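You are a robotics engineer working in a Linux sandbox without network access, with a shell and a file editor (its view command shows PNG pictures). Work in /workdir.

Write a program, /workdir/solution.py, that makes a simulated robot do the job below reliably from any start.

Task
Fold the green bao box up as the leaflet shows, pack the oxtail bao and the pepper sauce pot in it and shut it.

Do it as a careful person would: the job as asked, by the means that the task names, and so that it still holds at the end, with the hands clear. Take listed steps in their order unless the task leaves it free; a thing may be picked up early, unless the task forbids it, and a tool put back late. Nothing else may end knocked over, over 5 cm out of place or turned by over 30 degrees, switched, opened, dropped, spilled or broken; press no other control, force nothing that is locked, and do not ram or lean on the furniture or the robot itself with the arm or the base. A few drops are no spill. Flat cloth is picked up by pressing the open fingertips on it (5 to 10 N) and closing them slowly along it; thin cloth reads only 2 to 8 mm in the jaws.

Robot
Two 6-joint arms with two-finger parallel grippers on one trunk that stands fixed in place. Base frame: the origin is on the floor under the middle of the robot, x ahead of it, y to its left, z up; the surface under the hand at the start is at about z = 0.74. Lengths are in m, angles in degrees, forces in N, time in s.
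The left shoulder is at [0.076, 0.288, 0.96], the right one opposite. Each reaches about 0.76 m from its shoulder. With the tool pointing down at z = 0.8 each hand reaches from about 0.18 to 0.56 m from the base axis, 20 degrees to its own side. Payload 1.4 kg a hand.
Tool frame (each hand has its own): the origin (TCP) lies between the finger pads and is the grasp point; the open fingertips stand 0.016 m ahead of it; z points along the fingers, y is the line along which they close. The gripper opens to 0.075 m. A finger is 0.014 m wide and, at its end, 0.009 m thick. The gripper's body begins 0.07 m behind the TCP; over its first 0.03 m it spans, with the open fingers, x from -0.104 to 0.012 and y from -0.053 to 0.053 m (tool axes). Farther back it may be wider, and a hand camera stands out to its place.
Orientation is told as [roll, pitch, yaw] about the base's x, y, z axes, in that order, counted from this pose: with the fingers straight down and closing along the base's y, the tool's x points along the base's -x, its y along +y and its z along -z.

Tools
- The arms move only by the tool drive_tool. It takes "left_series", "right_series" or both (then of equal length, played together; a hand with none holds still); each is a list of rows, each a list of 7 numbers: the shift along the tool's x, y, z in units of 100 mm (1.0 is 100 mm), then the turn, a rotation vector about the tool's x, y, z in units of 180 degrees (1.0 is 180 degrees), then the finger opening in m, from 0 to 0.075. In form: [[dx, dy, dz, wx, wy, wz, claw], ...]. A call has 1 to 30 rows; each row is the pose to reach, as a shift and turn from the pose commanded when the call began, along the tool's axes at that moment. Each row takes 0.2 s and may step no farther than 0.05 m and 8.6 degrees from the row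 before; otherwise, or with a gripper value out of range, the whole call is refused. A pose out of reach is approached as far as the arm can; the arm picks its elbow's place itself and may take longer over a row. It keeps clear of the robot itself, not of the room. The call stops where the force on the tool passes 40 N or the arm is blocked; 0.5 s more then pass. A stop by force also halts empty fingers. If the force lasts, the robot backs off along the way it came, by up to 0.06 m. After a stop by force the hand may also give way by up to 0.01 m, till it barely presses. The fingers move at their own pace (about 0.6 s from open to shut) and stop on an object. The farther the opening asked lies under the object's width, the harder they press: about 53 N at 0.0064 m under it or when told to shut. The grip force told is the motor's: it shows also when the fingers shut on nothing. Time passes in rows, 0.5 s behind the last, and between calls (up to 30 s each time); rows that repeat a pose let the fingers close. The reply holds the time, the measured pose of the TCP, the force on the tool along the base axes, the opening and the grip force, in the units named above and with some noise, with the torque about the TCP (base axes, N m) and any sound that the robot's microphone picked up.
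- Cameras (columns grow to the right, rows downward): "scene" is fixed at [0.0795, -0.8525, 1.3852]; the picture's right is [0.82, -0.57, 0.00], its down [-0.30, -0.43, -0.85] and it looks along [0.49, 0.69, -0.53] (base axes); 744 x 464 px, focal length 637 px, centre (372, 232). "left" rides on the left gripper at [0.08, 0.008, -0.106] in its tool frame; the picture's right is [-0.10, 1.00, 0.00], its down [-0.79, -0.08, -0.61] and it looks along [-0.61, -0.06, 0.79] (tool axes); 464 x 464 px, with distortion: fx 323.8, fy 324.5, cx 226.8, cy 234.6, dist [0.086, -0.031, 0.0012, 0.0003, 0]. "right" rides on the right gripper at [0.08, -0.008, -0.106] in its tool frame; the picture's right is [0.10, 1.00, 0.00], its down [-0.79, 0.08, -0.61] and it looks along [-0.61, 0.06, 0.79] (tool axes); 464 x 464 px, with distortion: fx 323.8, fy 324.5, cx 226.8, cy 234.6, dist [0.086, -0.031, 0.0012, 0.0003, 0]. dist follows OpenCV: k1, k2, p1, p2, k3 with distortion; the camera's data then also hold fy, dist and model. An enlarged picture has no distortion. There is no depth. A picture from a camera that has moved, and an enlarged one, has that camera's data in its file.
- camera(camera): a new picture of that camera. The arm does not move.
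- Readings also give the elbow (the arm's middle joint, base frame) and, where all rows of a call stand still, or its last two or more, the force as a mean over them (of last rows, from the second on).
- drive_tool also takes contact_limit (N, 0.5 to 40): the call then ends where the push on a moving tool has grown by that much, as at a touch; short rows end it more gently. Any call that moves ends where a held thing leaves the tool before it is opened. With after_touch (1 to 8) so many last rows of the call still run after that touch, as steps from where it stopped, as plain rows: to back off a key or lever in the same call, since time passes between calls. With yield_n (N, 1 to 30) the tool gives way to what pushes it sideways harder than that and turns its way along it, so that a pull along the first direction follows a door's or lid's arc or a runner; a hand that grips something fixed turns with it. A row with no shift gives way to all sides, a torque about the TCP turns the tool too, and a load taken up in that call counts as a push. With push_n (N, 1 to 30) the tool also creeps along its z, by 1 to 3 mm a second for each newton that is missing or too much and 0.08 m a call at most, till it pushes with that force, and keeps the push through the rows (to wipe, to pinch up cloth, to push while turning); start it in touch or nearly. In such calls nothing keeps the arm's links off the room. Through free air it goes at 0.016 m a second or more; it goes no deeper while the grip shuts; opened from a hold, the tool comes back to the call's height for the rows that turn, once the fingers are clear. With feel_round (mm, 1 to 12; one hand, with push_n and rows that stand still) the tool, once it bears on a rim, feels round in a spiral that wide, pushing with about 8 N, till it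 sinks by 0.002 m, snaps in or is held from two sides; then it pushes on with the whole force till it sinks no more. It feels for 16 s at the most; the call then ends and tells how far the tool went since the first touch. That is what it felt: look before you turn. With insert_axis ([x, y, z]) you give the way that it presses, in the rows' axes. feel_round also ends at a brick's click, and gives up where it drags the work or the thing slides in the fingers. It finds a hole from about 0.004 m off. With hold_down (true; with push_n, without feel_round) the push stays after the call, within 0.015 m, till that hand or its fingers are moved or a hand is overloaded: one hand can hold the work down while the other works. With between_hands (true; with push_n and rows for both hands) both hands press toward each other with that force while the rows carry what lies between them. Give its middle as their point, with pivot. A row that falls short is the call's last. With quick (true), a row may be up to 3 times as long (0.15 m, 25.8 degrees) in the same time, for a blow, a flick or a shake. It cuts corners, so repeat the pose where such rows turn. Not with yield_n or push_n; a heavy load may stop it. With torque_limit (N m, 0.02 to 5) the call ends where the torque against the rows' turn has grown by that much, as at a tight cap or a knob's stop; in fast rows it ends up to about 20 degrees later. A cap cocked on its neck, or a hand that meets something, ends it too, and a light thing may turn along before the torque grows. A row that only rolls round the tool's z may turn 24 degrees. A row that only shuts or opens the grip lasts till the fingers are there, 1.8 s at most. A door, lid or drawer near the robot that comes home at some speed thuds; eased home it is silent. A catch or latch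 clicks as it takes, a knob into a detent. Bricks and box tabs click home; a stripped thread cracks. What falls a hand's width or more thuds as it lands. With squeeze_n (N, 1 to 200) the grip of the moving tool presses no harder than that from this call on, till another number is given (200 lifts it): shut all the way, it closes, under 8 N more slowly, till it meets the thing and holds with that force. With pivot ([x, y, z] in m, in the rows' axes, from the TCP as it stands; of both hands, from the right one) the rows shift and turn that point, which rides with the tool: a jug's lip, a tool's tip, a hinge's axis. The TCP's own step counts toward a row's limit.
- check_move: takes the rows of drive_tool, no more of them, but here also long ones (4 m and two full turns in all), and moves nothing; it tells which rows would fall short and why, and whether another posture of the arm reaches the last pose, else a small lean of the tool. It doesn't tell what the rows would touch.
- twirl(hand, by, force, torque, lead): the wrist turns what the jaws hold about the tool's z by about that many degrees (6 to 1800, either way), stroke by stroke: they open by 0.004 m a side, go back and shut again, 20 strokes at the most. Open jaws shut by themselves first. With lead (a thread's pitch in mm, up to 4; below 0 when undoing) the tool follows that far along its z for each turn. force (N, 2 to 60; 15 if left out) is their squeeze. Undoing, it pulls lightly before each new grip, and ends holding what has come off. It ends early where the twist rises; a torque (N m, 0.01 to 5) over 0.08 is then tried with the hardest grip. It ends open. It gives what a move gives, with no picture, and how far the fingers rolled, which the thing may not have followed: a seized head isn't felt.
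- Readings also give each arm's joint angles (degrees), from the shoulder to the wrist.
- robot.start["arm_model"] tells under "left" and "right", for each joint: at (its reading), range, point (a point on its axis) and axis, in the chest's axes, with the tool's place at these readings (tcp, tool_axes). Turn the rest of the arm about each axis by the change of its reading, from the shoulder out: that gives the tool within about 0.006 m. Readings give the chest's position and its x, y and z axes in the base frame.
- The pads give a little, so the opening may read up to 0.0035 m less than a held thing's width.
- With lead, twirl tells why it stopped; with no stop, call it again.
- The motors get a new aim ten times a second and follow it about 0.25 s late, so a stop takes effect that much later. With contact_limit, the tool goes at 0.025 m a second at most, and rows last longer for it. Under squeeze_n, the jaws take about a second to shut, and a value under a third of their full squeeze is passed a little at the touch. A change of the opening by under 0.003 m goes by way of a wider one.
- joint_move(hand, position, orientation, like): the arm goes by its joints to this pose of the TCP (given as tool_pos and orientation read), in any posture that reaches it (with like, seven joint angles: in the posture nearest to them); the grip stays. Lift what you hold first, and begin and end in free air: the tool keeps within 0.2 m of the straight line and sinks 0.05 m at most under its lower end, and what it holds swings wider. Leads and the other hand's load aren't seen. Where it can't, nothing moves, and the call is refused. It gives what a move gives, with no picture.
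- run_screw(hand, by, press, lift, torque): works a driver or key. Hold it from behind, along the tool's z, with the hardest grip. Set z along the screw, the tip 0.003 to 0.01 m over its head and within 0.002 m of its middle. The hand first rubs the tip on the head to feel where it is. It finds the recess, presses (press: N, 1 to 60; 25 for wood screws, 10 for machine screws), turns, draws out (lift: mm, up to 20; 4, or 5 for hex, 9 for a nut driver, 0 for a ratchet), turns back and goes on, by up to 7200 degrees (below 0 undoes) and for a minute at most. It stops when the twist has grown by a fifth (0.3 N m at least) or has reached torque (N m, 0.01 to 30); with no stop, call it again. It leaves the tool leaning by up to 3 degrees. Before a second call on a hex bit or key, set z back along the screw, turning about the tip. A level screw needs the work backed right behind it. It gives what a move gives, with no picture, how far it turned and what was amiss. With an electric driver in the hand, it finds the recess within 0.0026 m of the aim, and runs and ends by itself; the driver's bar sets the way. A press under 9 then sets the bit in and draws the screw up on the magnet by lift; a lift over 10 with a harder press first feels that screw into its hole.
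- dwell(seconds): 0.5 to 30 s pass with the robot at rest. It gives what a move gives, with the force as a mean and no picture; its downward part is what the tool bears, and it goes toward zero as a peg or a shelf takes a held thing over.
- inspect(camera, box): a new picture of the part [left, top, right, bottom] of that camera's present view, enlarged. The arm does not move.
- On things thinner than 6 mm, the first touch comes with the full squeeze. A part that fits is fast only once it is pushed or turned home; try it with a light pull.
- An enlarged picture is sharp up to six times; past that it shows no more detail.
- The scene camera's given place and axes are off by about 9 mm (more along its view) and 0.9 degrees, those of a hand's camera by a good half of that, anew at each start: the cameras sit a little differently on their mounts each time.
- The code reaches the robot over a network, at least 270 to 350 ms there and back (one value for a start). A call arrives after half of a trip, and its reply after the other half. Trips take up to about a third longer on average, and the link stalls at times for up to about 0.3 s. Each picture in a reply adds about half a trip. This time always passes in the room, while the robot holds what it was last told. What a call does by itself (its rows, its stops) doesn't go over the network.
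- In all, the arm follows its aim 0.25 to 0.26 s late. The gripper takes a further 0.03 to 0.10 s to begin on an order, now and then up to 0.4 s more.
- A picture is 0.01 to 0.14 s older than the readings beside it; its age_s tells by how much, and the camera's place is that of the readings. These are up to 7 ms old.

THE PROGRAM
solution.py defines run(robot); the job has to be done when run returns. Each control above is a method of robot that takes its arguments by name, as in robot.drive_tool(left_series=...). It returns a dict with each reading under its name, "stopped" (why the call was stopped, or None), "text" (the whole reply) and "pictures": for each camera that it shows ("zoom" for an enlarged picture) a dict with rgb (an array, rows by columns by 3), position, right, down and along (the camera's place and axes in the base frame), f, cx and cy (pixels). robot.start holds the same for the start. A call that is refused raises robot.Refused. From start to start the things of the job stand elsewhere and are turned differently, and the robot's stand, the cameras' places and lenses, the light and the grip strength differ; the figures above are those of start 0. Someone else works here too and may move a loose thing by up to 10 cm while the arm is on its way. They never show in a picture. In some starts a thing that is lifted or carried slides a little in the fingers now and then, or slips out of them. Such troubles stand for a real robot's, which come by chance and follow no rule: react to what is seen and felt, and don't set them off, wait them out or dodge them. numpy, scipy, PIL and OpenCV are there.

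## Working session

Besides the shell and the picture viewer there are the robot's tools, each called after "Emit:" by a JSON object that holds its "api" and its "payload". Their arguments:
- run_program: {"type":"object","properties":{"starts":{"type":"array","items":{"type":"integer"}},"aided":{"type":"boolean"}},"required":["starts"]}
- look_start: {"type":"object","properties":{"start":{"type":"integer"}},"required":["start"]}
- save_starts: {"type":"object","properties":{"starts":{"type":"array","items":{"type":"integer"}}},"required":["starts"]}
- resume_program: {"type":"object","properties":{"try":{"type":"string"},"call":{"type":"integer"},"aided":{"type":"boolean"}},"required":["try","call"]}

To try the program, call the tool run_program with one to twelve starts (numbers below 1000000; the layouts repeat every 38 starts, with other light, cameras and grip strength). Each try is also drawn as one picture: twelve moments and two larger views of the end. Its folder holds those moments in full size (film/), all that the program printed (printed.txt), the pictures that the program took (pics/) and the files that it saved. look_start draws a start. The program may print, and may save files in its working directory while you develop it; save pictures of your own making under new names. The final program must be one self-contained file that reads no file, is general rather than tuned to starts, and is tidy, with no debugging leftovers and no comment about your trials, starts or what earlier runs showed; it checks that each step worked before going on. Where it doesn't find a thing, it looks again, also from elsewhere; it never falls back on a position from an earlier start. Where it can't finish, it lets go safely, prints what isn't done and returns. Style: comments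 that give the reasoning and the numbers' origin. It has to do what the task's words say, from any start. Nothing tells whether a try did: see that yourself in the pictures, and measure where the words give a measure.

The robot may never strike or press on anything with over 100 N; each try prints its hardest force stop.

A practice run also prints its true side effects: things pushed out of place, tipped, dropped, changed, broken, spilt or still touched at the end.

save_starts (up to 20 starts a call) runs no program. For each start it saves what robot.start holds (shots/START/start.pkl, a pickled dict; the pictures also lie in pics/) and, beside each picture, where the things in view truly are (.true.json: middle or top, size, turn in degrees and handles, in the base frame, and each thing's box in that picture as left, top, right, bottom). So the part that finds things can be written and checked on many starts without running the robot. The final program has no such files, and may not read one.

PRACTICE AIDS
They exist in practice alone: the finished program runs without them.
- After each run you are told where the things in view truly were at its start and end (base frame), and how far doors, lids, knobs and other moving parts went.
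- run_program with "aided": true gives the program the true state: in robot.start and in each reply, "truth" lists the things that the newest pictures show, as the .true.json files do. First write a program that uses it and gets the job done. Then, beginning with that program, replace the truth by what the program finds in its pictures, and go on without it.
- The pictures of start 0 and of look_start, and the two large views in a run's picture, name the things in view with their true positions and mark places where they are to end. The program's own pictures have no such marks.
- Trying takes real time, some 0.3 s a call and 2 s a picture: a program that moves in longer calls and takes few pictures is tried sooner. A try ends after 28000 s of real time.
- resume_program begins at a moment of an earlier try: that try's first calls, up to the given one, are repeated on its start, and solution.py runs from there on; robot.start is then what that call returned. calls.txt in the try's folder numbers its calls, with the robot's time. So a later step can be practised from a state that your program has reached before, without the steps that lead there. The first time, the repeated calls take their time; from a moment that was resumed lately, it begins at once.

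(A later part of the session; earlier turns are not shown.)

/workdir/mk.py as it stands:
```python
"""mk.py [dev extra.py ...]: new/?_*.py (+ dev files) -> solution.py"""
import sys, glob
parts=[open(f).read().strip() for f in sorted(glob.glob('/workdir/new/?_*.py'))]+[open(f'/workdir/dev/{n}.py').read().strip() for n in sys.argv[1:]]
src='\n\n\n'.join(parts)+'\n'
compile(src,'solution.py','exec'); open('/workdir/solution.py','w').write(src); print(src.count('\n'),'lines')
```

```bash
cd /workdir && cat dev/spy.py | head -80; cat sum.sh; python3 mk.py spy && cp -r new new_085
```

```text
import pickle, time, sys, os, glob
_LOG, _SUM = open('log.txt', 'w'), open('sum.txt', 'w')
_T0 = time.time()
def _fmt(a): return ' '.join(str(np.round(x, 4).tolist() if isinstance(x, np.ndarray) else round(float(x), 3) if isinstance(x, (float, np.floating)) else x) for x in a)
def L(*a): print(_fmt(a), file=_LOG, flush=True)
def S(*a): L('==', *a); print('#%d' % _SPY[0].n, _fmt(a), file=_SUM, flush=True)
_SPY = [None]; USE_TRUTH = set(); KEEP = True
def _name(n):
    n = n.replace('green bao box', '').strip(); n = {'front wall': 'front', 'back wall': 'back'}.get(n, n)
    for a, b in ((' outer wall', ' outer'), (' inner wall', ' inner'), (' wall top', ' top'), (' lid wing', ' wing')): n = n.replace(a, b)
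    return 'tuck' if 'tuck' in n else n
def _truth(r): return {_name(t['name']): t for t in r.get('truth', [])}
_REF = {'': ('centre', (0, 0)), 'front': ('pivot', (-56, 0)), 'back': ('pivot', (56, 0)), 'left outer': ('pivot', (0, 90.7)), 'right outer': ('pivot', (0, -90.7))}
def _true_box(t):
    A = np.array([p for n, (k, p) in _REF.items() if n in t]) / 1000; B = np.array([t[n][k][:2] for n, (k, p) in _REF.items() if n in t])
    if len(A) < 3: return lying(*t['']['centre'][:2], t['']['yaw'] + 90) if '' in t else None
    a, b = A - A.mean(0), B - B.mean(0); h = np.degrees(np.arctan2((a[:, 0] * b[:, 1] - a[:, 1] * b[:, 0]).sum(), (a * b).sum()))
    return lying(*(B.mean(0) - rz(h)[:2, :2] @ A.mean(0)), h)
def short(n): return ''.join(w[0] for w in n.split()) if n not in ('lid', 'tuck', 'back', 'front') else n
def angles(f, old=None): return ' '.join('%s=%.0f' % (short(n), f[n]) for n in CREASES if n in f and abs(f[n] - (old or {}).get(n, 0)) > 1.9)
def xyh(T): return '(%.0f,%.0f,%.1f)' % (T[0, 3] * 1000, T[1, 3] * 1000, heading(T))
_STD = set(['stopped', 'stops so far', 'text', 'time', 'chest position', 'chest axes', 'truth', 'pictures'] + [s + k for s in ('left', 'right') for k in ('_tool_pos', '_orientation', '_force', '_mean force', '_wrist_torque', '_grip_width', '_finger_force', '_joint angles', '_elbow', " joints allow a turn about the tool's z of")])
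def _where():
    f = sys._getframe(2); out = []
    while f:
        if f.f_code.co_name not in ('play', 'move', 'settle', 'swing', 'call', '<module>', 'run', 'attempt', 'repeat', '<lambda>', 'wrapped'): out.append('%s:%d' % (f.f_code.co_name, f.f_lineno))
        f = f.f_back
    return out[0]
class Spy:
    def __init__(self, robot):
        self.r = robot; self.start = robot.start; self.Refused = robot.Refused; self.n = 0; self.known = {}; self.when = {}; self.rig = None
        self.step = ''; self.gauge = np.eye(4); self.shown = {}; self.tb = None; self.shown_box = np.eye(4); self.time = 0; self.spots = {}; self.take(robot.start); _SPY[0] = self
    def take(self, r):
        t = _truth(r); self.known.update(t); self.when.update({n: self.n for n in t}); self.time = r.get('time', self.time)
        b = _true_box(t)
        if b is not None: self.tb = b
        for n, th in t.items():
            if n in ('oxtail bao', 'pepper sauce pot'):
                now = np.r_[th['centre'], th['tilt'] / 1000]
                if n not in self.spots or np.abs(now - self.spots[n]).max() > 0.006: L('      ', n, th['centre'], th['yaw'], th['tilt']); self.spots[n] = now
    def folds(self): return {n: t['now'] for n, t in self.known.items() if 'now' in t and n in CREASES}
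    def __getattr__(self, name):
        def call(**kw):
            r = getattr(self.r, name)(**kw); self.n += 1; self.take(r)
            extra = {k: v for k, v in r.items() if k not in _STD}
            if name == 'check_move': L('#%d' % self.n, 'check', r['text'][:150])
            if name == 'drive_tool':
                out = []
                for a in self.rig.arms:
                    if a.side + '_series' in kw:
                        a.update(r); B = self.gauge @ self.tb if self.tb is not None else self.rig.box if self.rig.box is not None else np.eye(4)
                        out += [a.side[0].upper(), np.round(apply(inv(B) @ a.pose, [0, 0, TIP]) * 1000).astype(int), 'F', np.round(B[:3, :3].T @ r[a.side + '_force']).astype(int), 'w%.1f' % (a.width * 1000)]
                f = self.folds(); out.append(angles(f, self.shown)); self.shown.update({n: v for n, v in f.items() if abs(v - self.shown.get(n, 0)) > 1.9})
                if self.tb is not None and (np.array(gap(self.tb, self.shown_box)) > (0.0015, 0.8)).any(): out.append('box' + xyh(self.tb)); self.shown_box = self.tb
                if '' in _truth(r) and self.known['']['tilt'] > 1: out.append('TILT %d' % self.known['']['tilt'])
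                L('#%d' % self.n, _where(), *out)
                if extra or r['stopped']: S('   ', _where(), r['stopped'], str(extra)[:200])
            return r
        return call
def png(name, view): cv2.imwrite('s_%03d_%s.png' % (_SPY[0].n, name), np.clip(view.rgb, 0, 255).astype(np.uint8)[..., ::-1])
_View = View.__init__
def _init(self, picture, camera, hulls=(), play=0.005): _View(self, picture, camera, hulls, play); self.raw = (picture, hulls)
View.__init__ = _init
def packed(v):
    p = dict(v.raw[0]); p['rgb'] = cv2.imencode('.png', np.ascontiguousarray(p['rgb']))[1]
    return p, v.camera, v.raw[1], v.play
_track = track
def track(views, box, seen, expected):
    spy = _SPY[0]; aided = spy.tb is not None
    d = dict(views=[packed(v) for v in views], box=box, seen=dict(seen), expected=dict(expected), step=getattr(spy, 'step', ''))
    if aided:
        fresh = {n: t for n, t in spy.known.items() if spy.when[n] > spy.n - len(views)}; tb = _true_box(fresh)
        tb = spy.gauge @ (spy.tb if tb is None else tb); tf = {**expected, **spy.folds()}
        d.update(true_box=tb, true_folds=tf, fresh=list(fresh))
    t0 = time.process_time(); got = _track(views, box, seen, expected); t0 = time.process_time() - t0; d['got'] = got
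    if KEEP: pickle.dump(d, open('see_%03d.pkl' % spy.n, 'wb'))
    if 'box' in USE_TRUTH: got = tb, tf, 1.0
    note = ''
    if aided and 'box' not in USE_TRUTH:
        e = gap(got[0], tb); bad = ' '.join('%s:%.0f' % (short(n), tf[n]) for n in CREASES if n in fresh and abs(tf[n] - got[1][n]) > 3.5)
#!/bin/bash
# sum.sh [run number] [grep -v pattern]: the summaries of a batch
cd /workdir; N=${1:-$(ls runs | tail -1 | cut -d_ -f1)}
for R in runs/${N}_*; do echo "#### $R"; grep -v "${2:-^$}" $R/sum.txt | cut -c1-${W:-170}; done
2076 lines
```

Emit:
{"api": "run_program", "payload": {"starts": [42,48,52,53,54,56,57,76], "aided": true}}

```text
start 42: the program ran to its end; ended at 327 s after 143 calls; force stops 0; side effects: none; picture: runs/085_start42/film.png
truly, at the start (base frame, m): green bao box middle [0.426, -0.018, 0.741], turned -96.0 degrees; oxtail bao middle [0.406, 0.343, 0.761], turned -74.0 degrees; green bao box inside top [0.43, -0.019, 0.742], turned -96.0 degrees; pepper sauce pot middle [0.55, -0.415, 0.756], turned -19.0 degrees; green bao box right wall top middle [0.408, -0.177, 0.741], turned to 0.0 degrees (shut 90.0, open 0.0); green bao box right front ear middle [0.326, -0.121, 0.741], turned to -0.0 degrees (shut 90.0, open 0.0); green bao box right outer wall middle [0.412, -0.142, 0.741], turned to -0.0 degrees (shut 90.0, open 0.0); green bao box right inner wall middle [0.404, -0.212, 0.741], turned to 0.0 degrees (shut 90.0, open 0.0); green bao box right back ear middle [0.5, -0.14, 0.741], turned to 0.0 degrees (shut 90.0, open 0.0); green bao box front wall middle [0.337, -0.008, 0.741], turned to 0.0 degrees (shut 90.0, open 0.0); green bao box back wall middle [0.515, -0.028, 0.741], turned to -0.0 degrees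 (shut 90.0, open 0.0); green bao box right lid wing middle [0.591, -0.145, 0.741], turned to 0.0 degrees (shut 90.0, open 0.0); green bao box left front ear middle [0.351, 0.104, 0.741], turned to -0.0 degrees (shut 90.0, open 0.0); green bao box lid middle [0.603, -0.038, 0.741], turned to -0.0 degrees (shut 90.0, open 0.0); green bao box left outer wall middle [0.44, 0.106, 0.741], turned to -0.0 degrees (shut 90.0, open 0.0); green bao box left back ear middle [0.526, 0.085, 0.741], turned to 0.0 degrees (shut 90.0, open 0.0)
truly, at the end (base frame, m): green bao box middle [0.389, 0.014, 0.741], turned -77.0 degrees; oxtail bao middle [0.412, 0.495, 0.761], turned -51.0 degrees; green bao box inside top [0.393, 0.014, 0.742], turned -77.0 degrees; pepper sauce pot middle [0.369, -0.412, 0.756], turned -18.0 degrees; green bao box left inner wall middle [0.345, 0.204, 0.741], turned to 0.2 degrees (shut 90.0, open 0.0); green bao box left wall top middle [0.353, 0.17, 0.741], turned to -0.2 degrees (shut 90.0, open 0.0); green bao box left back ear middle [0.449, 0.143, 0.741], turned to 0.0 degrees (shut 90.0, open 0.0); green bao box left outer wall middle [0.361, 0.135, 0.741], turned to -0.0 degrees (shut 90.0, open 0.0); green bao box left lid wing middle [0.539, 0.158, 0.741], turned to 0.1 degrees (shut 90.0, open 0.0); green bao box left front ear middle [0.278, 0.104, 0.741], turned to 0.1 degrees (shut 90.0, open 0.0); green bao box back wall middle [0.476, 0.033, 0.741], turned to -0.0 degrees (shut 90.0, open 0.0); green bao box lid middle [0.562, 0.053, 0.741], turned to 0.0 degrees (shut 90.0, open 0.0); green bao box front wall middle [0.302, -0.006, 0.741], turned to 0.1 degrees (shut 90.0, open 0.0); green bao box tuck flap middle [0.645, 0.072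, 0.741], turned to 0.0 degrees (shut 90.0, open 0.0); green bao box right front ear middle [0.328, -0.116, 0.741], turned to 0.0 degrees (shut 90.0, open 0.0); green bao box right inner wall middle [0.432, -0.177, 0.741], turned to 0.1 degrees (shut 90.0, open 0.0)
truly, parts that move: green bao box right wall top turns from 90 (shut) to 0 (open) degrees: 0 at the start, -0.1 to 0 on the way, -0.1 at the end; green bao box right front ear turns from 90 (shut) to 0 (open) degrees: -0 at the start, -0 to -0 on the way, 0 at the end; green bao box right outer wall turns from 90 (shut) to 0 (open) degrees: -0 at the start, -0 to -0 on the way, -0 at the end; green bao box right inner wall turns from 90 (shut) to 0 (open) degrees: 0 at the start, 0 to 0.2 on the way, 0.1 at the end; green bao box right back ear turns from 90 (shut) to 0 (open) degrees: 0 at the start, 0 to 0 on the way, 0 at the end; green bao box front wall turns from 90 (shut) to 0 (open) degrees: 0 at the start, 0 to 0.1 on the way, 0.1 at the end; green bao box back wall turns from 90 (shut) to 0 (open) degrees: -0 at the start, -0 to -0 on the way, -0 at the end; green bao box right lid wing turns from 90 (shut) to 0 (open) degrees: 0 at the start, 0 to 0 on the way, 0 at the end

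start 48: the program ran to its end; ended at 1195 s after 497 calls; force stops 0; side effects: none; picture: runs/085_start48/film.png
truly, at the start (base frame, m): green bao box middle [0.436, -0.034, 0.741], turned -78.0 degrees; oxtail bao middle [0.483, 0.356, 0.761], turned -5.0 degrees; green bao box inside top [0.44, -0.033, 0.742], turned -78.0 degrees; pepper sauce pot middle [0.341, -0.236, 0.756], turned -117.0 degrees; green bao box front wall middle [0.349, -0.052, 0.741], turned to 0.0 degrees (shut 90.0, open 0.0); green bao box right front ear middle [0.374, -0.163, 0.741], turned to -0.0 degrees (shut 90.0, open 0.0); green bao box right outer wall middle [0.462, -0.156, 0.741], turned to -0.0 degrees (shut 90.0, open 0.0); green bao box left front ear middle [0.327, 0.059, 0.741], turned to -0.0 degrees (shut 90.0, open 0.0); green bao box right wall top middle [0.469, -0.191, 0.741], turned to 0.0 degrees (shut 90.0, open 0.0); green bao box right inner wall middle [0.477, -0.225, 0.741], turned to 0.0 degrees (shut 90.0, open 0.0); green bao box left outer wall middle [0.41, 0.088, 0.741], turned to -0.0 degrees (shut 90.0, open 0.0); green bao box back wall middle [0.524, -0.015, 0.741], turned to -0.0 degrees (shut 90.0, open 0.0); green bao box right back ear middle [0.545, -0.127, 0.741], turned to 0.0 degrees (shut 90.0, open 0.0); green bao box left wall top middle [0.403, 0.123, 0.741], turned to 0.0 degrees (shut 90.0, open 0.0); green bao box left back ear middle [0.498, 0.095, 0.741], turned to 0.0 degrees (shut 90.0, open 0.0); green bao box left inner wall middle [0.395, 0.157, 0.741], turned to 0.0 degrees (shut 90.0, open 0.0)
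truly, at the end (base frame, m): green bao box middle [0.42, -0.004, 0.741], turned -89.0 degrees; green bao box right wall top middle [0.421, -0.093, 0.808], turned to 88.1 degrees (shut 90.0, open 0.0); green bao box left wall top middle [0.42, 0.085, 0.808], turned to 85.6 degrees (shut 90.0, open 0.0); green bao box right outer wall middle [0.421, -0.095, 0.775], turned to 89.6 degrees (shut 90.0, open 0.0); green bao box right lid wing middle [0.424, -0.087, 0.781], turned to 89.4 degrees (shut 90.0, open 0.0); green bao box right inner wall middle [0.421, -0.09, 0.775], turned to 91.3 degrees (shut 90.0, open 0.0); green bao box left outer wall middle [0.419, 0.087, 0.775], turned to 89.6 degrees (shut 90.0, open 0.0); green bao box left inner wall middle [0.42, 0.082, 0.775], turned to 93.7 degrees (shut 90.0, open 0.0); green bao box left lid wing middle [0.423, 0.077, 0.781], turned to 93.8 degrees (shut 90.0, open 0.0); green bao box lid middle [0.423, -0.004, 0.806], turned to 93.6 degrees (shut 90.0, open 0.0); green bao box front wall middle [0.365, -0.005, 0.774], turned to 90.1 degrees (shut 90.0, open 0.0); green bao box tuck flap middle [0.368, -0.005, 0.773], turned to 85.8 degrees (shut 90.0, open 0.0); green bao box back wall middle [0.477, -0.004, 0.775], turned to 88.5 degrees (shut 90.0, open 0.0); leaflet middle [0.804, -0.36, 0.873], turned -94.0 degrees
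truly, parts that move: green bao box front wall turns from 90 (shut) to 0 (open) degrees: 0 at the start, 0 to 145 on the way, 90.1 at the end; green bao box right front ear turns from 90 (shut) to 0 (open) degrees: -0 at the start, -8.5 to 164.1 on the way, 89.5 at the end; green bao box right outer wall turns from 90 (shut) to 0 (open) degrees: -0 at the start, -2.4 to 90 on the way, 89.6 at the end; green bao box left front ear turns from 90 (shut) to 0 (open) degrees: -0 at the start, -8.5 to 166.6 on the way, 89.5 at the end; green bao box right wall top turns from 90 (shut) to 0 (open) degrees: 0 at the start, -0.8 to 99.2 on the way, 88.1 at the end; green bao box right inner wall turns from 90 (shut) to 0 (open) degrees: 0 at the start, 0 to 108 on the way, 91.3 at the end; green bao box left outer wall turns from 90 (shut) to 0 (open) degrees: -0 at the start, -0.7 to 90.4 on the way, 89.6 at the end; green bao box back wall turns from 90 (shut) to 0 (open) degrees: -0 at the start, -0 to 146.4 on the way, 88.5 at the end

start 52: the program ran to its end; ended at 1176 s after 482 calls; force stops 0; side effects: none; picture: runs/085_start52/film.png
truly, at the start (base frame, m): green bao box middle [0.396, 0.047, 0.741], turned -66.0 degrees; oxtail bao middle [0.46, 0.339, 0.761], turned 97.0 degrees; green bao box inside top [0.399, 0.049, 0.742], turned -66.0 degrees; pepper sauce pot middle [0.551, -0.407, 0.756], turned 119.0 degrees; green bao box left inner wall middle [0.317, 0.226, 0.741], turned to 0.0 degrees (shut 90.0, open 0.0); green bao box left wall top middle [0.332, 0.194, 0.741], turned to 0.0 degrees (shut 90.0, open 0.0); square allspice jar middle [0.595, -0.77, 0.79], turned -82.0 degrees; green bao box left back ear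 middle [0.431, 0.186, 0.741], turned to 0.0 degrees (shut 90.0, open 0.0); green bao box left lid wing middle [0.516, 0.217, 0.741], turned to 0.0 degrees (shut 90.0, open 0.0); green bao box left outer wall middle [0.346, 0.161, 0.741], turned to -0.0 degrees (shut 90.0, open 0.0); leaflet middle [0.753, -0.373, 0.873], turned -94.0 degrees
truly, at the end (base frame, m): green bao box middle [0.423, 0.01, 0.741], turned -90.0 degrees; green bao box left wall top middle [0.423, 0.098, 0.808], turned to 85.3 degrees (shut 90.0, open 0.0); green bao box right wall top middle [0.424, -0.079, 0.808], turned to 88.8 degrees (shut 90.0, open 0.0); green bao box left outer wall middle [0.423, 0.101, 0.775], turned to 89.6 degrees (shut 90.0, open 0.0); green bao box right outer wall middle [0.424, -0.081, 0.775], turned to 89.6 degrees (shut 90.0, open 0.0); green bao box left lid wing middle [0.426, 0.092, 0.781], turned to 89.2 degrees (shut 90.0, open 0.0); green bao box left inner wall middle [0.423, 0.095, 0.775], turned to 94.1 degrees (shut 90.0, open 0.0); green bao box right lid wing middle [0.427, -0.073, 0.781], turned to 89.2 degrees (shut 90.0, open 0.0); green bao box right inner wall middle [0.424, -0.076, 0.775], turned to 90.6 degrees (shut 90.0, open 0.0); green bao box lid middle [0.426, 0.01, 0.806], turned to 93.2 degrees (shut 90.0, open 0.0); green bao box front wall middle [0.368, 0.009, 0.774], turned to 90.4 degrees (shut 90.0, open 0.0); green bao box tuck flap middle [0.37, 0.009, 0.773], turned to 86.3 degrees (shut 90.0, open 0.0); green bao box back wall middle [0.48, 0.01, 0.775], turned to 88.9 degrees (shut 90.0, open 0.0); leaflet middle [0.753, -0.373, 0.873], turned -94.0 degrees
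truly, parts that move: green bao box left inner wall turns from 90 (shut) to 0 (open) degrees: 0 at the start, 0 to 135.1 on the way, 94.1 at the end; green bao box left wall top turns from 90 (shut) to 0 (open) degrees: 0 at the start, -0.3 to 87.6 on the way, 85.3 at the end; green bao box left back ear turns from 90 (shut) to 0 (open) degrees: 0 at the start, -15.2 to 165 on the way, 89.5 at the end; green bao box left lid wing turns from 90 (shut) to 0 (open) degrees: 0 at the start, -37.4 to 163.8 on the way, 89.2 at the end; green bao box left outer wall turns from 90 (shut) to 0 (open) degrees: -0 at the start, -0.5 to 90.4 on the way, 89.6 at the end; green bao box left front ear turns from 90 (shut) to 0 (open) degrees: -0 at the start, -9.5 to 163.1 on the way, 89.5 at the end; green bao box front wall turns from 90 (shut) to 0 (open) degrees: 0 at the start, 0 to 145.6 on the way, 90.4 at the end; green bao box back wall turns from 90 (shut) to 0 (open) degrees: -0 at the start, -0 to 147.9 on the way, 88.9 at the end

start 53: the program ran to its end; ended at 1203 s after 511 calls; force stops 0; side effects: none; picture: runs/085_start53/film.png
truly, at the start (base frame, m): green bao box middle [0.378, 0.09, 0.741], turned -94.0 degrees; oxtail bao middle [0.308, 0.349, 0.761], turned 149.0 degrees; green bao box inside top [0.382, 0.09, 0.742], turned -94.0 degrees; pepper sauce pot middle [0.505, -0.253, 0.756], turned -60.0 degrees; green bao box right inner wall middle [0.366, -0.105, 0.741], turned to 0.0 degrees (shut 90.0, open 0.0); green bao box right wall top middle [0.368, -0.07, 0.741], turned to 0.0 degrees (shut 90.0, open 0.0); green bao box right outer wall middle [0.37, -0.034, 0.741], turned to -0.0 degrees (shut 90.0, open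 0.0); green bao box right front ear middle [0.283, -0.018, 0.741], turned to -0.0 degrees (shut 90.0, open 0.0); green bao box left front ear middle [0.297, 0.208, 0.741], turned to -0.0 degrees (shut 90.0, open 0.0); green bao box left outer wall middle [0.386, 0.214, 0.741], turned to -0.0 degrees (shut 90.0, open 0.0); green bao box left wall top middle [0.388, 0.25, 0.741], turned to 0.0 degrees (shut 90.0, open 0.0); green bao box left inner wall middle [0.39, 0.285, 0.741], turned to 0.0 degrees (shut 90.0, open 0.0); green bao box right back ear middle [0.459, -0.029, 0.741], turned to 0.0 degrees (shut 90.0, open 0.0); green bao box front wall middle [0.289, 0.095, 0.741], turned to 0.0 degrees (shut 90.0, open 0.0); green bao box left back ear middle [0.473, 0.197, 0.741], turned to 0.0 degrees (shut 90.0, open 0.0); green bao box back wall middle [0.467, 0.084, 0.741], turned to -0.0 degrees (shut 90.0, open 0.0)
truly, at the end (base frame, m): green bao box middle [0.402, 0.002, 0.741], turned -89.0 degrees; green bao box left wall top middle [0.4, 0.091, 0.808], turned to 84.8 degrees (shut 90.0, open 0.0); green bao box right wall top middle [0.404, -0.087, 0.808], turned to 88.0 degrees (shut 90.0, open 0.0); green bao box left outer wall middle [0.4, 0.093, 0.775], turned to 89.6 degrees (shut 90.0, open 0.0); green bao box left lid wing middle [0.402, 0.085, 0.781], turned to 89.8 degrees (shut 90.0, open 0.0); green bao box right outer wall middle [0.404, -0.089, 0.775], turned to 89.6 degrees (shut 90.0, open 0.0); green bao box left inner wall middle [0.4, 0.088, 0.775], turned to 94.6 degrees (shut 90.0, open 0.0); green bao box right lid wing middle [0.406, -0.081, 0.781], turned to 89.2 degrees (shut 90.0, open 0.0); green bao box right inner wall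 middle [0.404, -0.084, 0.775], turned to 91.4 degrees (shut 90.0, open 0.0); green bao box lid middle [0.404, 0.002, 0.806], turned to 92.9 degrees (shut 90.0, open 0.0); green bao box front wall middle [0.346, 0.001, 0.774], turned to 90.1 degrees (shut 90.0, open 0.0); green bao box tuck flap middle [0.348, 0.001, 0.773], turned to 86.6 degrees (shut 90.0, open 0.0); green bao box back wall middle [0.458, 0.003, 0.775], turned to 89.3 degrees (shut 90.0, open 0.0); leaflet middle [0.711, -0.259, 0.873], turned -101.0 degrees
truly, parts that move: green bao box right inner wall turns from 90 (shut) to 0 (open) degrees: 0 at the start, 0 to 105.7 on the way, 91.4 at the end; green bao box right wall top turns from 90 (shut) to 0 (open) degrees: 0 at the start, -0.9 to 96.3 on the way, 88 at the end; green bao box right outer wall turns from 90 (shut) to 0 (open) degrees: -0 at the start, -3.4 to 89.9 on the way, 89.6 at the end; green bao box right front ear turns from 90 (shut) to 0 (open) degrees: -0 at the start, -7.1 to 166 on the way, 89.5 at the end; green bao box left front ear turns from 90 (shut) to 0 (open) degrees: -0 at the start, -7 to 165.4 on the way, 89.5 at the end; green bao box left outer wall turns from 90 (shut) to 0 (open) degrees: -0 at the start, -0.6 to 90.4 on the way, 89.6 at the end; green bao box left wall top turns from 90 (shut) to 0 (open) degrees: 0 at the start, -0.5 to 87.5 on the way, 84.8 at the end; green bao box left inner wall turns from 90 (shut) to 0 (open) degrees: 0 at the start, 0 to 136.5 on the way, 94.6 at the end

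start 54: the program ran to its end; ended at 1126 s after 477 calls; force stops 0; side effects: none; picture: runs/085_start54/film.png
truly, at the start (base frame, m): green bao box middle [0.45, 0.075, 0.741], turned -58.0 degrees; oxtail bao middle [0.39, 0.331, 0.761], turned 7.0 degrees; green bao box inside top [0.454, 0.077, 0.742], turned -58.0 degrees; pepper sauce pot middle [0.415, -0.225, 0.756], turned -126.0 degrees; green bao box left inner wall middle [0.346, 0.24, 0.741], turned to 0.0 degrees (shut 90.0, open 0.0); green bao box left wall top middle [0.365, 0.211, 0.741], turned to 0.0 degrees (shut 90.0, open 0.0); green bao box left outer wall middle [0.384, 0.18, 0.741], turned to -0.0 degrees (shut 90.0, open 0.0); green bao box left back ear middle [0.464, 0.218, 0.741], turned to 0.0 degrees (shut 90.0, open 0.0); green bao box left front ear middle [0.316, 0.124, 0.741], turned to -0.0 degrees (shut 90.0, open 0.0); green bao box left lid wing middle [0.544, 0.261, 0.741], turned to 0.0 degrees (shut 90.0, open 0.0); green bao box right front ear middle [0.436, -0.068, 0.741], turned to -0.0 degrees (shut 90.0, open 0.0); green bao box front wall middle [0.375, 0.027, 0.741], turned to 0.0 degrees (shut 90.0, open 0.0); green bao box back wall middle [0.526, 0.123, 0.741], turned to -0.0 degrees (shut 90.0, open 0.0); green bao box right outer wall middle [0.517, -0.03, 0.741], turned to -0.0 degrees (shut 90.0, open 0.0); green bao box lid middle [0.601, 0.17, 0.741], turned to -0.0 degrees (shut 90.0, open 0.0); green bao box right wall top middle [0.536, -0.061, 0.741], turned to 0.0 degrees (shut 90.0, open 0.0)
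truly, at the end (base frame, m): green bao box middle [0.421, -0.003, 0.741], turned -90.0 degrees; green bao box right wall top middle [0.42, -0.091, 0.808], turned to 88.0 degrees (shut 90.0, open 0.0); green bao box left wall top middle [0.421, 0.086, 0.808], turned to 84.7 degrees (shut 90.0, open 0.0); green bao box right outer wall middle [0.42, -0.094, 0.775], turned to 89.6 degrees (shut 90.0, open 0.0); green bao box right front ear middle [0.389, -0.091, 0.773], turned to 89.5 degrees (shut 90.0, open 0.0); green bao box right lid wing middle [0.423, -0.085, 0.781], turned to 90.0 degrees (shut 90.0, open 0.0); green bao box left outer wall middle [0.421, 0.088, 0.775], turned to 89.6 degrees (shut 90.0, open 0.0); green bao box right inner wall middle [0.42, -0.089, 0.775], turned to 91.4 degrees (shut 90.0, open 0.0); green bao box left inner wall middle [0.421, 0.083, 0.775], turned to 94.6 degrees (shut 90.0, open 0.0); green bao box lid middle [0.423, -0.003, 0.806], turned to 93.5 degrees (shut 90.0, open 0.0); green bao box front wall middle [0.364, -0.002, 0.774], turned to 89.6 degrees (shut 90.0, open 0.0); green bao box tuck flap middle [0.368, -0.002, 0.773], turned to 85.9 degrees (shut 90.0, open 0.0); green bao box back wall middle [0.477, -0.003, 0.775], turned to 88.6 degrees (shut 90.0, open 0.0); leaflet middle [0.7, -0.317, 0.873], turned -91.0 degrees
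truly, parts that move: green bao box left inner wall turns from 90 (shut) to 0 (open) degrees: 0 at the start, 0 to 136.2 on the way, 94.6 at the end; green bao box left wall top turns from 90 (shut) to 0 (open) degrees: 0 at the start, -0.5 to 87.5 on the way, 84.7 at the end; green bao box left outer wall turns from 90 (shut) to 0 (open) degrees: -0 at the start, -0.7 to 90.4 on the way, 89.6 at the end; green bao box left back ear turns from 90 (shut) to 0 (open) degrees: 0 at the start, -15.3 to 163.2 on the way, 89.5 at the end; green bao box left front ear turns from 90 (shut) to 0 (open) degrees: -0 at the start, -7.4 to 163.9 on the way, 89.5 at the end; green bao box left lid wing turns from 90 (shut) to 0 (open) degrees: 0 at the start, -38 to 166.9 on the way, 90.3 at the end; green bao box right front ear turns from 90 (shut) to 0 (open) degrees: -0 at the start, -7.4 to 164 on the way, 89.5 at the end; green bao box front wall turns from 90 (shut) to 0 (open) degrees: 0 at the start, -0.1 to 144.5 on the way, 89.6 at the end

start 56: the program ran to its end; ended at 1148 s after 457 calls; force stops 0; side effects: none; picture: runs/085_start56/film.png
truly, at the start (base frame, m): green bao box middle [0.389, 0.067, 0.741], turned -50.0 degrees; oxtail bao middle [0.487, 0.476, 0.761], turned -33.0 degrees; green bao box inside top [0.392, 0.069, 0.742], turned -50.0 degrees; pepper sauce pot middle [0.501, -0.204, 0.756], turned 36.0 degrees; square curry jar middle [0.505, -0.67, 0.79], turned -98.0 degrees; square allspice jar middle [0.595, -0.62, 0.79], turned -82.0 degrees; green bao box left lid wing middle [0.455, 0.265, 0.741], turned to 0.0 degrees (shut 90.0, open 0.0); green bao box left inner wall middle [0.262, 0.216, 0.741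], turned to 0.0 degrees (shut 90.0, open 0.0); green bao box left back ear middle [0.382, 0.21, 0.741], turned to 0.0 degrees (shut 90.0, open 0.0); green bao box left wall top middle [0.285, 0.189, 0.741], turned to 0.0 degrees (shut 90.0, open 0.0); green bao box right front ear middle [0.395, -0.076, 0.741], turned to -0.0 degrees (shut 90.0, open 0.0)
truly, at the end (base frame, m): green bao box middle [0.407, 0.001, 0.741], turned -90.0 degrees; oxtail bao middle [0.417, 0.487, 0.761], turned -52.0 degrees; green bao box inside top [0.411, 0.001, 0.742], turned -90.0 degrees; pepper sauce pot middle [0.361, -0.417, 0.756], turned 36.0 degrees; green bao box left lid wing middle [0.468, 0.109, 0.863], turned to 2.6 degrees (shut 90.0, open 0.0); green bao box right lid wing middle [0.47, -0.106, 0.863], turned to 0.1 degrees (shut 90.0, open 0.0); green bao box left wall top middle [0.406, 0.09, 0.809], turned to 76.6 degrees (shut 90.0, open 0.0); green bao box right inner wall middle [0.407, -0.195, 0.741], turned to 0.1 degrees (shut 90.0, open 0.0); green bao box left outer wall middle [0.406, 0.092, 0.775], turned to 89.7 degrees (shut 90.0, open 0.0); green bao box left inner wall middle [0.406, 0.087, 0.776], turned to 102.6 degrees (shut 90.0, open 0.0); green bao box left front ear middle [0.371, 0.089, 0.776], turned to 89.7 degrees (shut 90.0, open 0.0); green bao box right wall top middle [0.407, -0.159, 0.741], turned to 0.3 degrees (shut 90.0, open 0.0); green bao box left back ear middle [0.439, 0.09, 0.774], turned to 89.5 degrees (shut 90.0, open 0.0); green bao box right front ear middle [0.372, -0.088, 0.776], turned to 89.1 degrees (shut 90.0, open 0.0); green bao box right back ear middle [0.44, -0.088, 0.774], turned to 87.4 degrees (shut 90.0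, open 0.0); green bao box right outer wall middle [0.407, -0.123, 0.741], turned to 0.0 degrees (shut 90.0, open 0.0)
truly, parts that move: green bao box left lid wing turns from 90 (shut) to 0 (open) degrees: 0 at the start, -36.2 to 50 on the way, 2.6 at the end; green bao box left inner wall turns from 90 (shut) to 0 (open) degrees: 0 at the start, 0 to 125.2 on the way, 102.6 at the end; green bao box left back ear turns from 90 (shut) to 0 (open) degrees: 0 at the start, -13.9 to 172 on the way, 89.5 at the end; green bao box left wall top turns from 90 (shut) to 0 (open) degrees: 0 at the start, -0.6 to 83.1 on the way, 76.6 at the end; green bao box right front ear turns from 90 (shut) to 0 (open) degrees: -0 at the start, -7.7 to 165.8 on the way, 89.1 at the end; green bao box left outer wall turns from 90 (shut) to 0 (open) degrees: -0 at the start, -0.6 to 101.3 on the way, 89.7 at the end; green bao box left front ear turns from 90 (shut) to 0 (open) degrees: -0 at the start, -7.7 to 170.2 on the way, 89.7 at the end; green bao box front wall turns from 90 (shut) to 0 (open) degrees: 0 at the start, 0 to 144.6 on the way, 83.2 at the end

start 57: the program ran to its end; ended at 1151 s after 485 calls; force stops 0; side effects: none; picture: runs/085_start57/film.png
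truly, at the start (base frame, m): green bao box middle [0.42, 0.044, 0.741], turned -92.0 degrees; oxtail bao middle [0.358, 0.377, 0.761], turned -159.0 degrees; green bao box inside top [0.424, 0.044, 0.742], turned -92.0 degrees; pepper sauce pot middle [0.558, -0.153, 0.756], turned 156.0 degrees; green bao box left inner wall middle [0.426, 0.239, 0.741], turned to 0.0 degrees (shut 90.0, open 0.0); green bao box left wall top middle [0.425, 0.204, 0.741], turned to 0.0 degrees (shut 90.0, open 0.0); green bao box left front ear middle [0.336, 0.159, 0.741], turned to -0.0 degrees (shut 90.0, open 0.0); green bao box left outer wall middle [0.424, 0.168, 0.741], turned to -0.0 degrees (shut 90.0, open 0.0); green bao box left back ear middle [0.511, 0.154, 0.741], turned to 0.0 degrees (shut 90.0, open 0.0); green bao box front wall middle [0.331, 0.046, 0.741], turned to 0.0 degrees (shut 90.0, open 0.0); green bao box left lid wing middle [0.602, 0.146, 0.741], turned to 0.0 degrees (shut 90.0, open 0.0); green bao box back wall middle [0.51, 0.041, 0.741], turned to -0.0 degrees (shut 90.0, open 0.0); green bao box right inner wall middle [0.415, -0.152, 0.741], turned to 0.0 degrees (shut 90.0, open 0.0); green bao box right wall top middle [0.416, -0.117, 0.741], turned to 0.0 degrees (shut 90.0, open 0.0); green bao box lid middle [0.598, 0.039, 0.741], turned to -0.0 degrees (shut 90.0, open 0.0); green bao box right front ear middle [0.329, -0.067, 0.741], turned to -0.0 degrees (shut 90.0, open 0.0)
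truly, at the end (base frame, m): green bao box middle [0.423, 0.009, 0.741], turned -88.0 degrees; green bao box right wall top middle [0.426, -0.08, 0.808], turned to 87.9 degrees (shut 90.0, open 0.0); green bao box left wall top middle [0.42, 0.098, 0.808], turned to 85.1 degrees (shut 90.0, open 0.0); green bao box right outer wall middle [0.426, -0.082, 0.775], turned to 89.6 degrees (shut 90.0, open 0.0); green bao box left outer wall middle [0.42, 0.1, 0.775], turned to 89.6 degrees (shut 90.0, open 0.0); green bao box right lid wing middle [0.428, -0.074, 0.781], turned to 89.2 degrees (shut 90.0, open 0.0); green bao box right front ear middle [0.395, -0.081, 0.773], turned to 89.5 degrees (shut 90.0, open 0.0); green bao box right inner wall middle [0.426, -0.077, 0.775], turned to 91.4 degrees (shut 90.0, open 0.0); green bao box left lid wing middle [0.423, 0.091, 0.781], turned to 90.8 degrees (shut 90.0, open 0.0); green bao box left inner wall middle [0.42, 0.095, 0.775], turned to 94.3 degrees (shut 90.0, open 0.0); green bao box lid middle [0.425, 0.009, 0.806], turned to 93.1 degrees (shut 90.0, open 0.0); green bao box front wall middle [0.367, 0.007, 0.774], turned to 90.4 degrees (shut 90.0, open 0.0); green bao box tuck flap middle [0.37, 0.007, 0.773], turned to 86.4 degrees (shut 90.0, open 0.0); green bao box back wall middle [0.48, 0.011, 0.775], turned to 89.0 degrees (shut 90.0, open 0.0); leaflet middle [0.82, -0.256, 0.873], turned -90.0 degrees
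truly, parts that move: green bao box left inner wall turns from 90 (shut) to 0 (open) degrees: 0 at the start, 0 to 132.8 on the way, 94.3 at the end; green bao box left wall top turns from 90 (shut) to 0 (open) degrees: 0 at the start, -0.5 to 87.8 on the way, 85.1 at the end; green bao box left front ear turns from 90 (shut) to 0 (open) degrees: -0 at the start, -7.4 to 162.6 on the way, 89.5 at the end; green bao box left outer wall turns from 90 (shut) to 0 (open) degrees: -0 at the start, -0.7 to 90.4 on the way, 89.6 at the end; green bao box left back ear turns from 90 (shut) to 0 (open) degrees: 0 at the start, -12.2 to 164.2 on the way, 89.5 at the end; green bao box front wall turns from 90 (shut) to 0 (open) degrees: 0 at the start, 0 to 144.5 on the way, 90.4 at the end; green bao box left lid wing turns from 90 (shut) to 0 (open) degrees: 0 at the start, -37.7 to 168.9 on the way, 90.8 at the end; green bao box back wall turns from 90 (shut) to 0 (open) degrees: -0 at the start, -0 to 146.5 on the way, 89 at the end

start 76: the program ran to its end; ended at 1132 s after 481 calls; force stops 0; side effects: none; picture: runs/085_start76/film.png
truly, at the start (base frame, m): green bao box middle [0.37, -0.074, 0.741], turned -84.0 degrees; oxtail bao middle [0.436, 0.278, 0.761], turned 51.0 degrees; green bao box inside top [0.374, -0.074, 0.742], turned -84.0 degrees; pepper sauce pot middle [0.504, -0.331, 0.756], turned -177.0 degrees; green bao box left wall top middle [0.354, 0.085, 0.741], turned to 0.0 degrees (shut 90.0, open 0.0); green bao box left outer wall middle [0.358, 0.049, 0.741], turned to -0.0 degrees (shut 90.0, open 0.0); green bao box left inner wall middle [0.351, 0.12, 0.741], turned to 0.0 degrees (shut 90.0, open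 0.0); green bao box left front ear middle [0.272, 0.029, 0.741], turned to -0.0 degrees (shut 90.0, open 0.0); green bao box left back ear middle [0.446, 0.047, 0.741], turned to 0.0 degrees (shut 90.0, open 0.0); green bao box front wall middle [0.282, -0.083, 0.741], turned to 0.0 degrees (shut 90.0, open 0.0); green bao box back wall middle [0.46, -0.065, 0.741], turned to -0.0 degrees (shut 90.0, open 0.0); green bao box left lid wing middle [0.537, 0.051, 0.741], turned to 0.0 degrees (shut 90.0, open 0.0); green bao box lid middle [0.547, -0.056, 0.741], turned to -0.0 degrees (shut 90.0, open 0.0); green bao box right front ear middle [0.294, -0.196, 0.741], turned to -0.0 degrees (shut 90.0, open 0.0); square curry jar middle [0.455, -0.82, 0.79], turned -98.0 degrees; green bao box right outer wall middle [0.383, -0.198, 0.741], turned to -0.0 degrees (shut 90.0, open 0.0)
truly, at the end (base frame, m): green bao box middle [0.409, 0.005, 0.741], turned -90.0 degrees; green bao box right wall top middle [0.408, -0.083, 0.808], turned to 87.9 degrees (shut 90.0, open 0.0); green bao box left wall top middle [0.409, 0.094, 0.808], turned to 85.0 degrees (shut 90.0, open 0.0); green bao box right outer wall middle [0.408, -0.086, 0.775], turned to 89.6 degrees (shut 90.0, open 0.0); green bao box left outer wall middle [0.409, 0.096, 0.775], turned to 89.6 degrees (shut 90.0, open 0.0); green bao box right lid wing middle [0.411, -0.077, 0.781], turned to 89.7 degrees (shut 90.0, open 0.0); green bao box left lid wing middle [0.411, 0.088, 0.781], turned to 89.2 degrees (shut 90.0, open 0.0); green bao box right inner wall middle [0.408, -0.081, 0.775], turned to 91.5 degrees (shut 90.0, open 0.0); green bao box left inner wall middle [0.409, 0.091, 0.775], turned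 to 94.4 degrees (shut 90.0, open 0.0); green bao box lid middle [0.411, 0.005, 0.806], turned to 92.8 degrees (shut 90.0, open 0.0); green bao box front wall middle [0.353, 0.006, 0.774], turned to 89.8 degrees (shut 90.0, open 0.0); green bao box tuck flap middle [0.355, 0.006, 0.773], turned to 86.6 degrees (shut 90.0, open 0.0); green bao box back wall middle [0.465, 0.005, 0.775], turned to 89.3 degrees (shut 90.0, open 0.0); leaflet middle [0.767, -0.345, 0.873], turned -86.0 degrees
truly, parts that move: green bao box left wall top turns from 90 (shut) to 0 (open) degrees: 0 at the start, -0.5 to 87.5 on the way, 85 at the end; green bao box left outer wall turns from 90 (shut) to 0 (open) degrees: -0 at the start, -0.6 to 90.4 on the way, 89.6 at the end; green bao box left inner wall turns from 90 (shut) to 0 (open) degrees: 0 at the start, 0 to 136.4 on the way, 94.4 at the end; green bao box left front ear turns from 90 (shut) to 0 (open) degrees: -0 at the start, -8.2 to 162.8 on the way, 89.5 at the end; green bao box left back ear turns from 90 (shut) to 0 (open) degrees: 0 at the start, -16.1 to 164.7 on the way, 89.5 at the end; green bao box front wall turns from 90 (shut) to 0 (open) degrees: 0 at the start, 0 to 144.9 on the way, 89.8 at the end; green bao box back wall turns from 90 (shut) to 0 (open) degrees: -0 at the start, -0 to 148.1 on the way, 89.3 at the end; green bao box left lid wing turns from 90 (shut) to 0 (open) degrees: 0 at the start, -34.5 to 163.5 on the way, 89.2 at the end
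```

```bash
cd /workdir; for s in 42 56; do echo "### $s"; cat runs/085_start$s/printed.txt | tail -3; cut -c1-220 runs/085_start$s/sum.txt; done
```

```text
### 42
#0 STAGE get ready
#42    calib med 1.286 over 6: 0 max 3.21 prior 2.054
#42 survey 17 (419,-14,-5.8) true (426,-18,-6.0) scene fix [0.031, 1.22]
#43   item bao (496,60,136.0) 0.244 true (397,347,-73.8)
#81   see (417,-14,-6.0) back=-2 lid=3 lfe=-2 lbe=-3 lo=-2 li=2 rfe=-2 q86 | err 1.5 0.2
#81 drag  t=153 real=235
#89   see (380,17,13.3)  q86 | err 1.5 0.4 6s
#131    calib med 1.018 over 6: 0 max 3.88 prior 1.727
#131 survey 17 (381,18,13.5) true (389,14,13.0) scene fix [0.033, 1.252]
#132     home:660 None {'right hand out of reach, approached as far as the arm can': "row 8 (row 8: the arm would meet the robot's body; short by 0.015 m and 5.0 degrees)"}
#134     home:660 None {'right hand out of reach, approached as far as the arm can': "row 1 (row 1: the arm would meet the robot's body; short by 0.024 m and 8.0 degrees)"}
#134 FAILED Stopped('a pose was out of reach') t=293 real=445
#134   RETREAT Stopped('a pose was out of reach')
#135     retreat:672 None {'right hand out of reach, approached as far as the arm can': 'row 19 (row 19: joint 4 at its end (1 is at the shoulder); short by 0.012 m and 3.0 degrees)'}
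#136     home:660 None {'right hand out of reach, approached as far as the arm can': "row 15 (row 15: the arm would meet the robot's body; short by 0.018 m and 6.0 degrees)"}
#137     home:660 None {'right hand out of reach, approached as far as the arm can': 'row 3 (row 3: joint 6 at its end (1 is at the shoulder); short by 0.019 m and 8.0 degrees)'}
#137   RETREAT Stopped('a pose was out of reach')
#140     home:660 None {'right hand out of reach, approached as far as the arm can': 'row 1 (row 1: joint 6 at its end (1 is at the shoulder); short by 0.019 m and 8.0 degrees)'}
#140   RETREAT Stopped('a pose was out of reach')
#143     home:660 None {'right hand out of reach, approached as far as the arm can': 'row 1 (row 1: joint 6 at its end (1 is at the shoulder); short by 0.018 m and 8.0 degrees)'}
#143 retreat failed a pose was out of reach
### 56
#0 STAGE get ready
#42    calib med 1.141 over 6: 3 max 12.476 prior 4.036
#42 survey 18 (382,75,41.8) true (389,67,40.0) scene fix [0.016, 1.528]
#46   item bao (477,492,132.0) 0.594 true (467,487,-31.2)
#49   item bao (475,487,148.0) 0.503 true (467,487,-31.2)
#53     park:1679 stopped in row 3 (left hand): the held thing left the tool; the commanded pose is now the measured one {'stopped in row 3 (left hand)': 'the held thing left the tool; the commanded pose is now the measu
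#53   RETREAT Stopped('stopped in row 3 (left hand): the held thing left the tool; the commanded pose is now the measured one')
#62   item bao (482,502,128.0) 0.58 true (472,494,-38.2)
#65   item bao (483,501,120.0) 0.512 true (472,494,-38.2)
#74   item bao (406,503,112.0) 0.566 true (397,496,-50.2)
#95   see (383,76,41.8) tuck=4 lo=-2 li=4 q91 | err 1.5 0.4 TRUE tuck:-0 li:0
#95 drag  t=173 real=268
#103   see (373,8,14.9) tuck=0 lbe=-1 li=0 rfe=-3 ri=4 q90 | err 2.2 0.6 TRUE ri:0
#145    calib med 1.608 over 6: 2 max 10.549 prior 2.113
#145 survey 18 (375,-2,14.9) true (377,-2,14.0) scene fix [0.011, 1.396]
#146 STAGE fold the back wall up
#149   see (375,-2,15.0) ri=1 q94 | err 0.9 0.3 6s
#149 raise_back  t=301 real=483
#163   see (375,-2,14.9) lw=22 q90 | err 0.8 0.2
#163 raise_back  t=340 real=542
#184   see (378,-3,13.3) back=42 lw=-0 rw=0 q85 | err 0.8 0.3
#184 overfold_back  t=388 real=634
#197   see (377,-3,13.6) back=84 lw=4 q92 | err 1.1 0.6
#197 STAGE fold the front wall up
#197 drag  t=429 real=693
#206   see (399,-1,4.0) back=80 tuck=-0 q94 | err 1.4 0.3 6s
#206 drag  t=456 real=743
#215   see (402,-1,1.6) lo=-2 li=5 q95 | err 1.3 0.4 TRUE li:0
#215 overfold_front  t=481 real=790
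#230   see (405,-3,2.0) front=34 lfe=2 lo=0 li=0 rfe=3 ri=4 q95 | err 1.5 0.1 TRUE ri:0
#230 overfold_front  t=517 real=859
#241   see (405,-4,2.1) front=85 lfe=-2 lo=-2 li=5 rfe=-2 ri=0 q98 | err 1.4 0.3 TRUE li:0
#241 STAGE fold the ears in
#241 fold_ears right t=551 real=929
#247   see (411,-3,2.1)  q97 | err 0.7 0.1 TRUE li:0
#258   see (411,-3,2.1) back=61 li=1 lw=0 rbe=87 q96 | err 1.1 0.4
#266   see (412,-2,2.8) li=3 rfe=90 q96 | err 0.8 0.0
#272   see (415,-1,2.7)  q96 | err 1.0 0.2 TRUE li:0
#272 fold_ears left t=632 real=1130
#278   see (415,-0,2.7) lo=0 li=1 ro=0 ri=-1 q96 | err 0.7 0.1
#289   see (416,-1,2.6) lbe=90 lo=-2 li=5 ri=-4 q98 | err 0.5 0.3 TRUE li:0 ri:0
#297   see (418,-2,1.7) lfe=89 li=2 ri=-6 q97 | err 0.3 0.0 TRUE ri:0
#303   see (418,-2,1.7) li=-1 ro=-0 ri=1 q96 | err 1.1 0.5
#303 STAGE fold and lock the side walls
#303 fold_side left t=710 real=1324
#309   see (418,-1,1.6)  q94 | err 0.4 0.4
#320   see (418,-2,1.5) lt=8 li=27 q91 | err 0.6 0.1 TRUE li:33 rbe:87
#329   see (418,-1,1.6) lo=36 q90 | err 0.9 0.1 TRUE lt:4 li:34 rbe:87
#337   see (417,-1,1.9) back=86 rfe=93 rbe=95 ri=-4 q86 | err 1.6 0.1 TRUE lt:4 rbe:90 ri:0
#339   RETREAT Stopped('the side wall is stuck')
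#345   see (425,-5,-0.7) front=83 back=81 tuck=0 lfe=95 lbe=95 lo=58 lt=17 li=40 lw=3 rfe=91 rbe=88 ro=0 ri=0 rw=0 q88 | err 0.9 0.3 TRUE lfe:100 lbe:102 lt:24 li:34 12s
#345 slide  t=825 real=1600
#355   see (406,0,-0.2) lbe=92 q88 | err 0.9 0.2 TRUE lfe:100 lbe:102 lt:24 li:34
#355 fold_side left t=852 real=1640
#361   see (406,1,-0.4) lbe=95 ro=8 q84 | err 0.5 0.1 TRUE lt:24 li:34 ro:0
#369   see (405,-0,-0.3) back=85 lw=1 rbe=98 ro=11 q79 | err 1.7 0.1 TRUE lt:24 li:34 rbe:90 ro:1
#389   see (406,-0,-0.3) lfe=91 lt=38 li=71 lw=3 rbe=88 ro=-0 q88 | err 0.6 0.1 TRUE lbe:90 lt:42 11s
#389 fold_side left t=946 real=1856
#395   see (406,0,-0.4) rfe=93 q90 | err 0.2 0.4 TRUE lt:42 rfe:89
#403   see (406,-0,-0.3) back=87 lw=0 rfe=91 rbe=92 ro=-2 q87 | err 0.7 0.0 TRUE lt:42
#423   see (406,1,0.3) lbe=90 lo=91 lt=86 li=93 lw=3 rbe=87 ri=2 q87 | err 0.4 0.3 TRUE lt:76 li:103
#423 fold_side left t=1045 real=2094
#429   see (405,1,0.1)  q81 | err 0.8 0.3 TRUE lt:76 li:103
#437   see (404,1,1.2) lid=-1 lo=57 lt=37 li=70 q90 | err 0.7 0.3 TRUE lt:44 li:66 7s
#457   see (405,2,1.4) lid=0 tuck=-2 lo=91 lt=86 li=93 q87 | err 0.6 0.2 TRUE lt:77 li:103
#457 FAILED Failure('the left side wall is not locked') t=1146 real=2311
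#457   RETREAT Failure('the left side wall is not locked')
```

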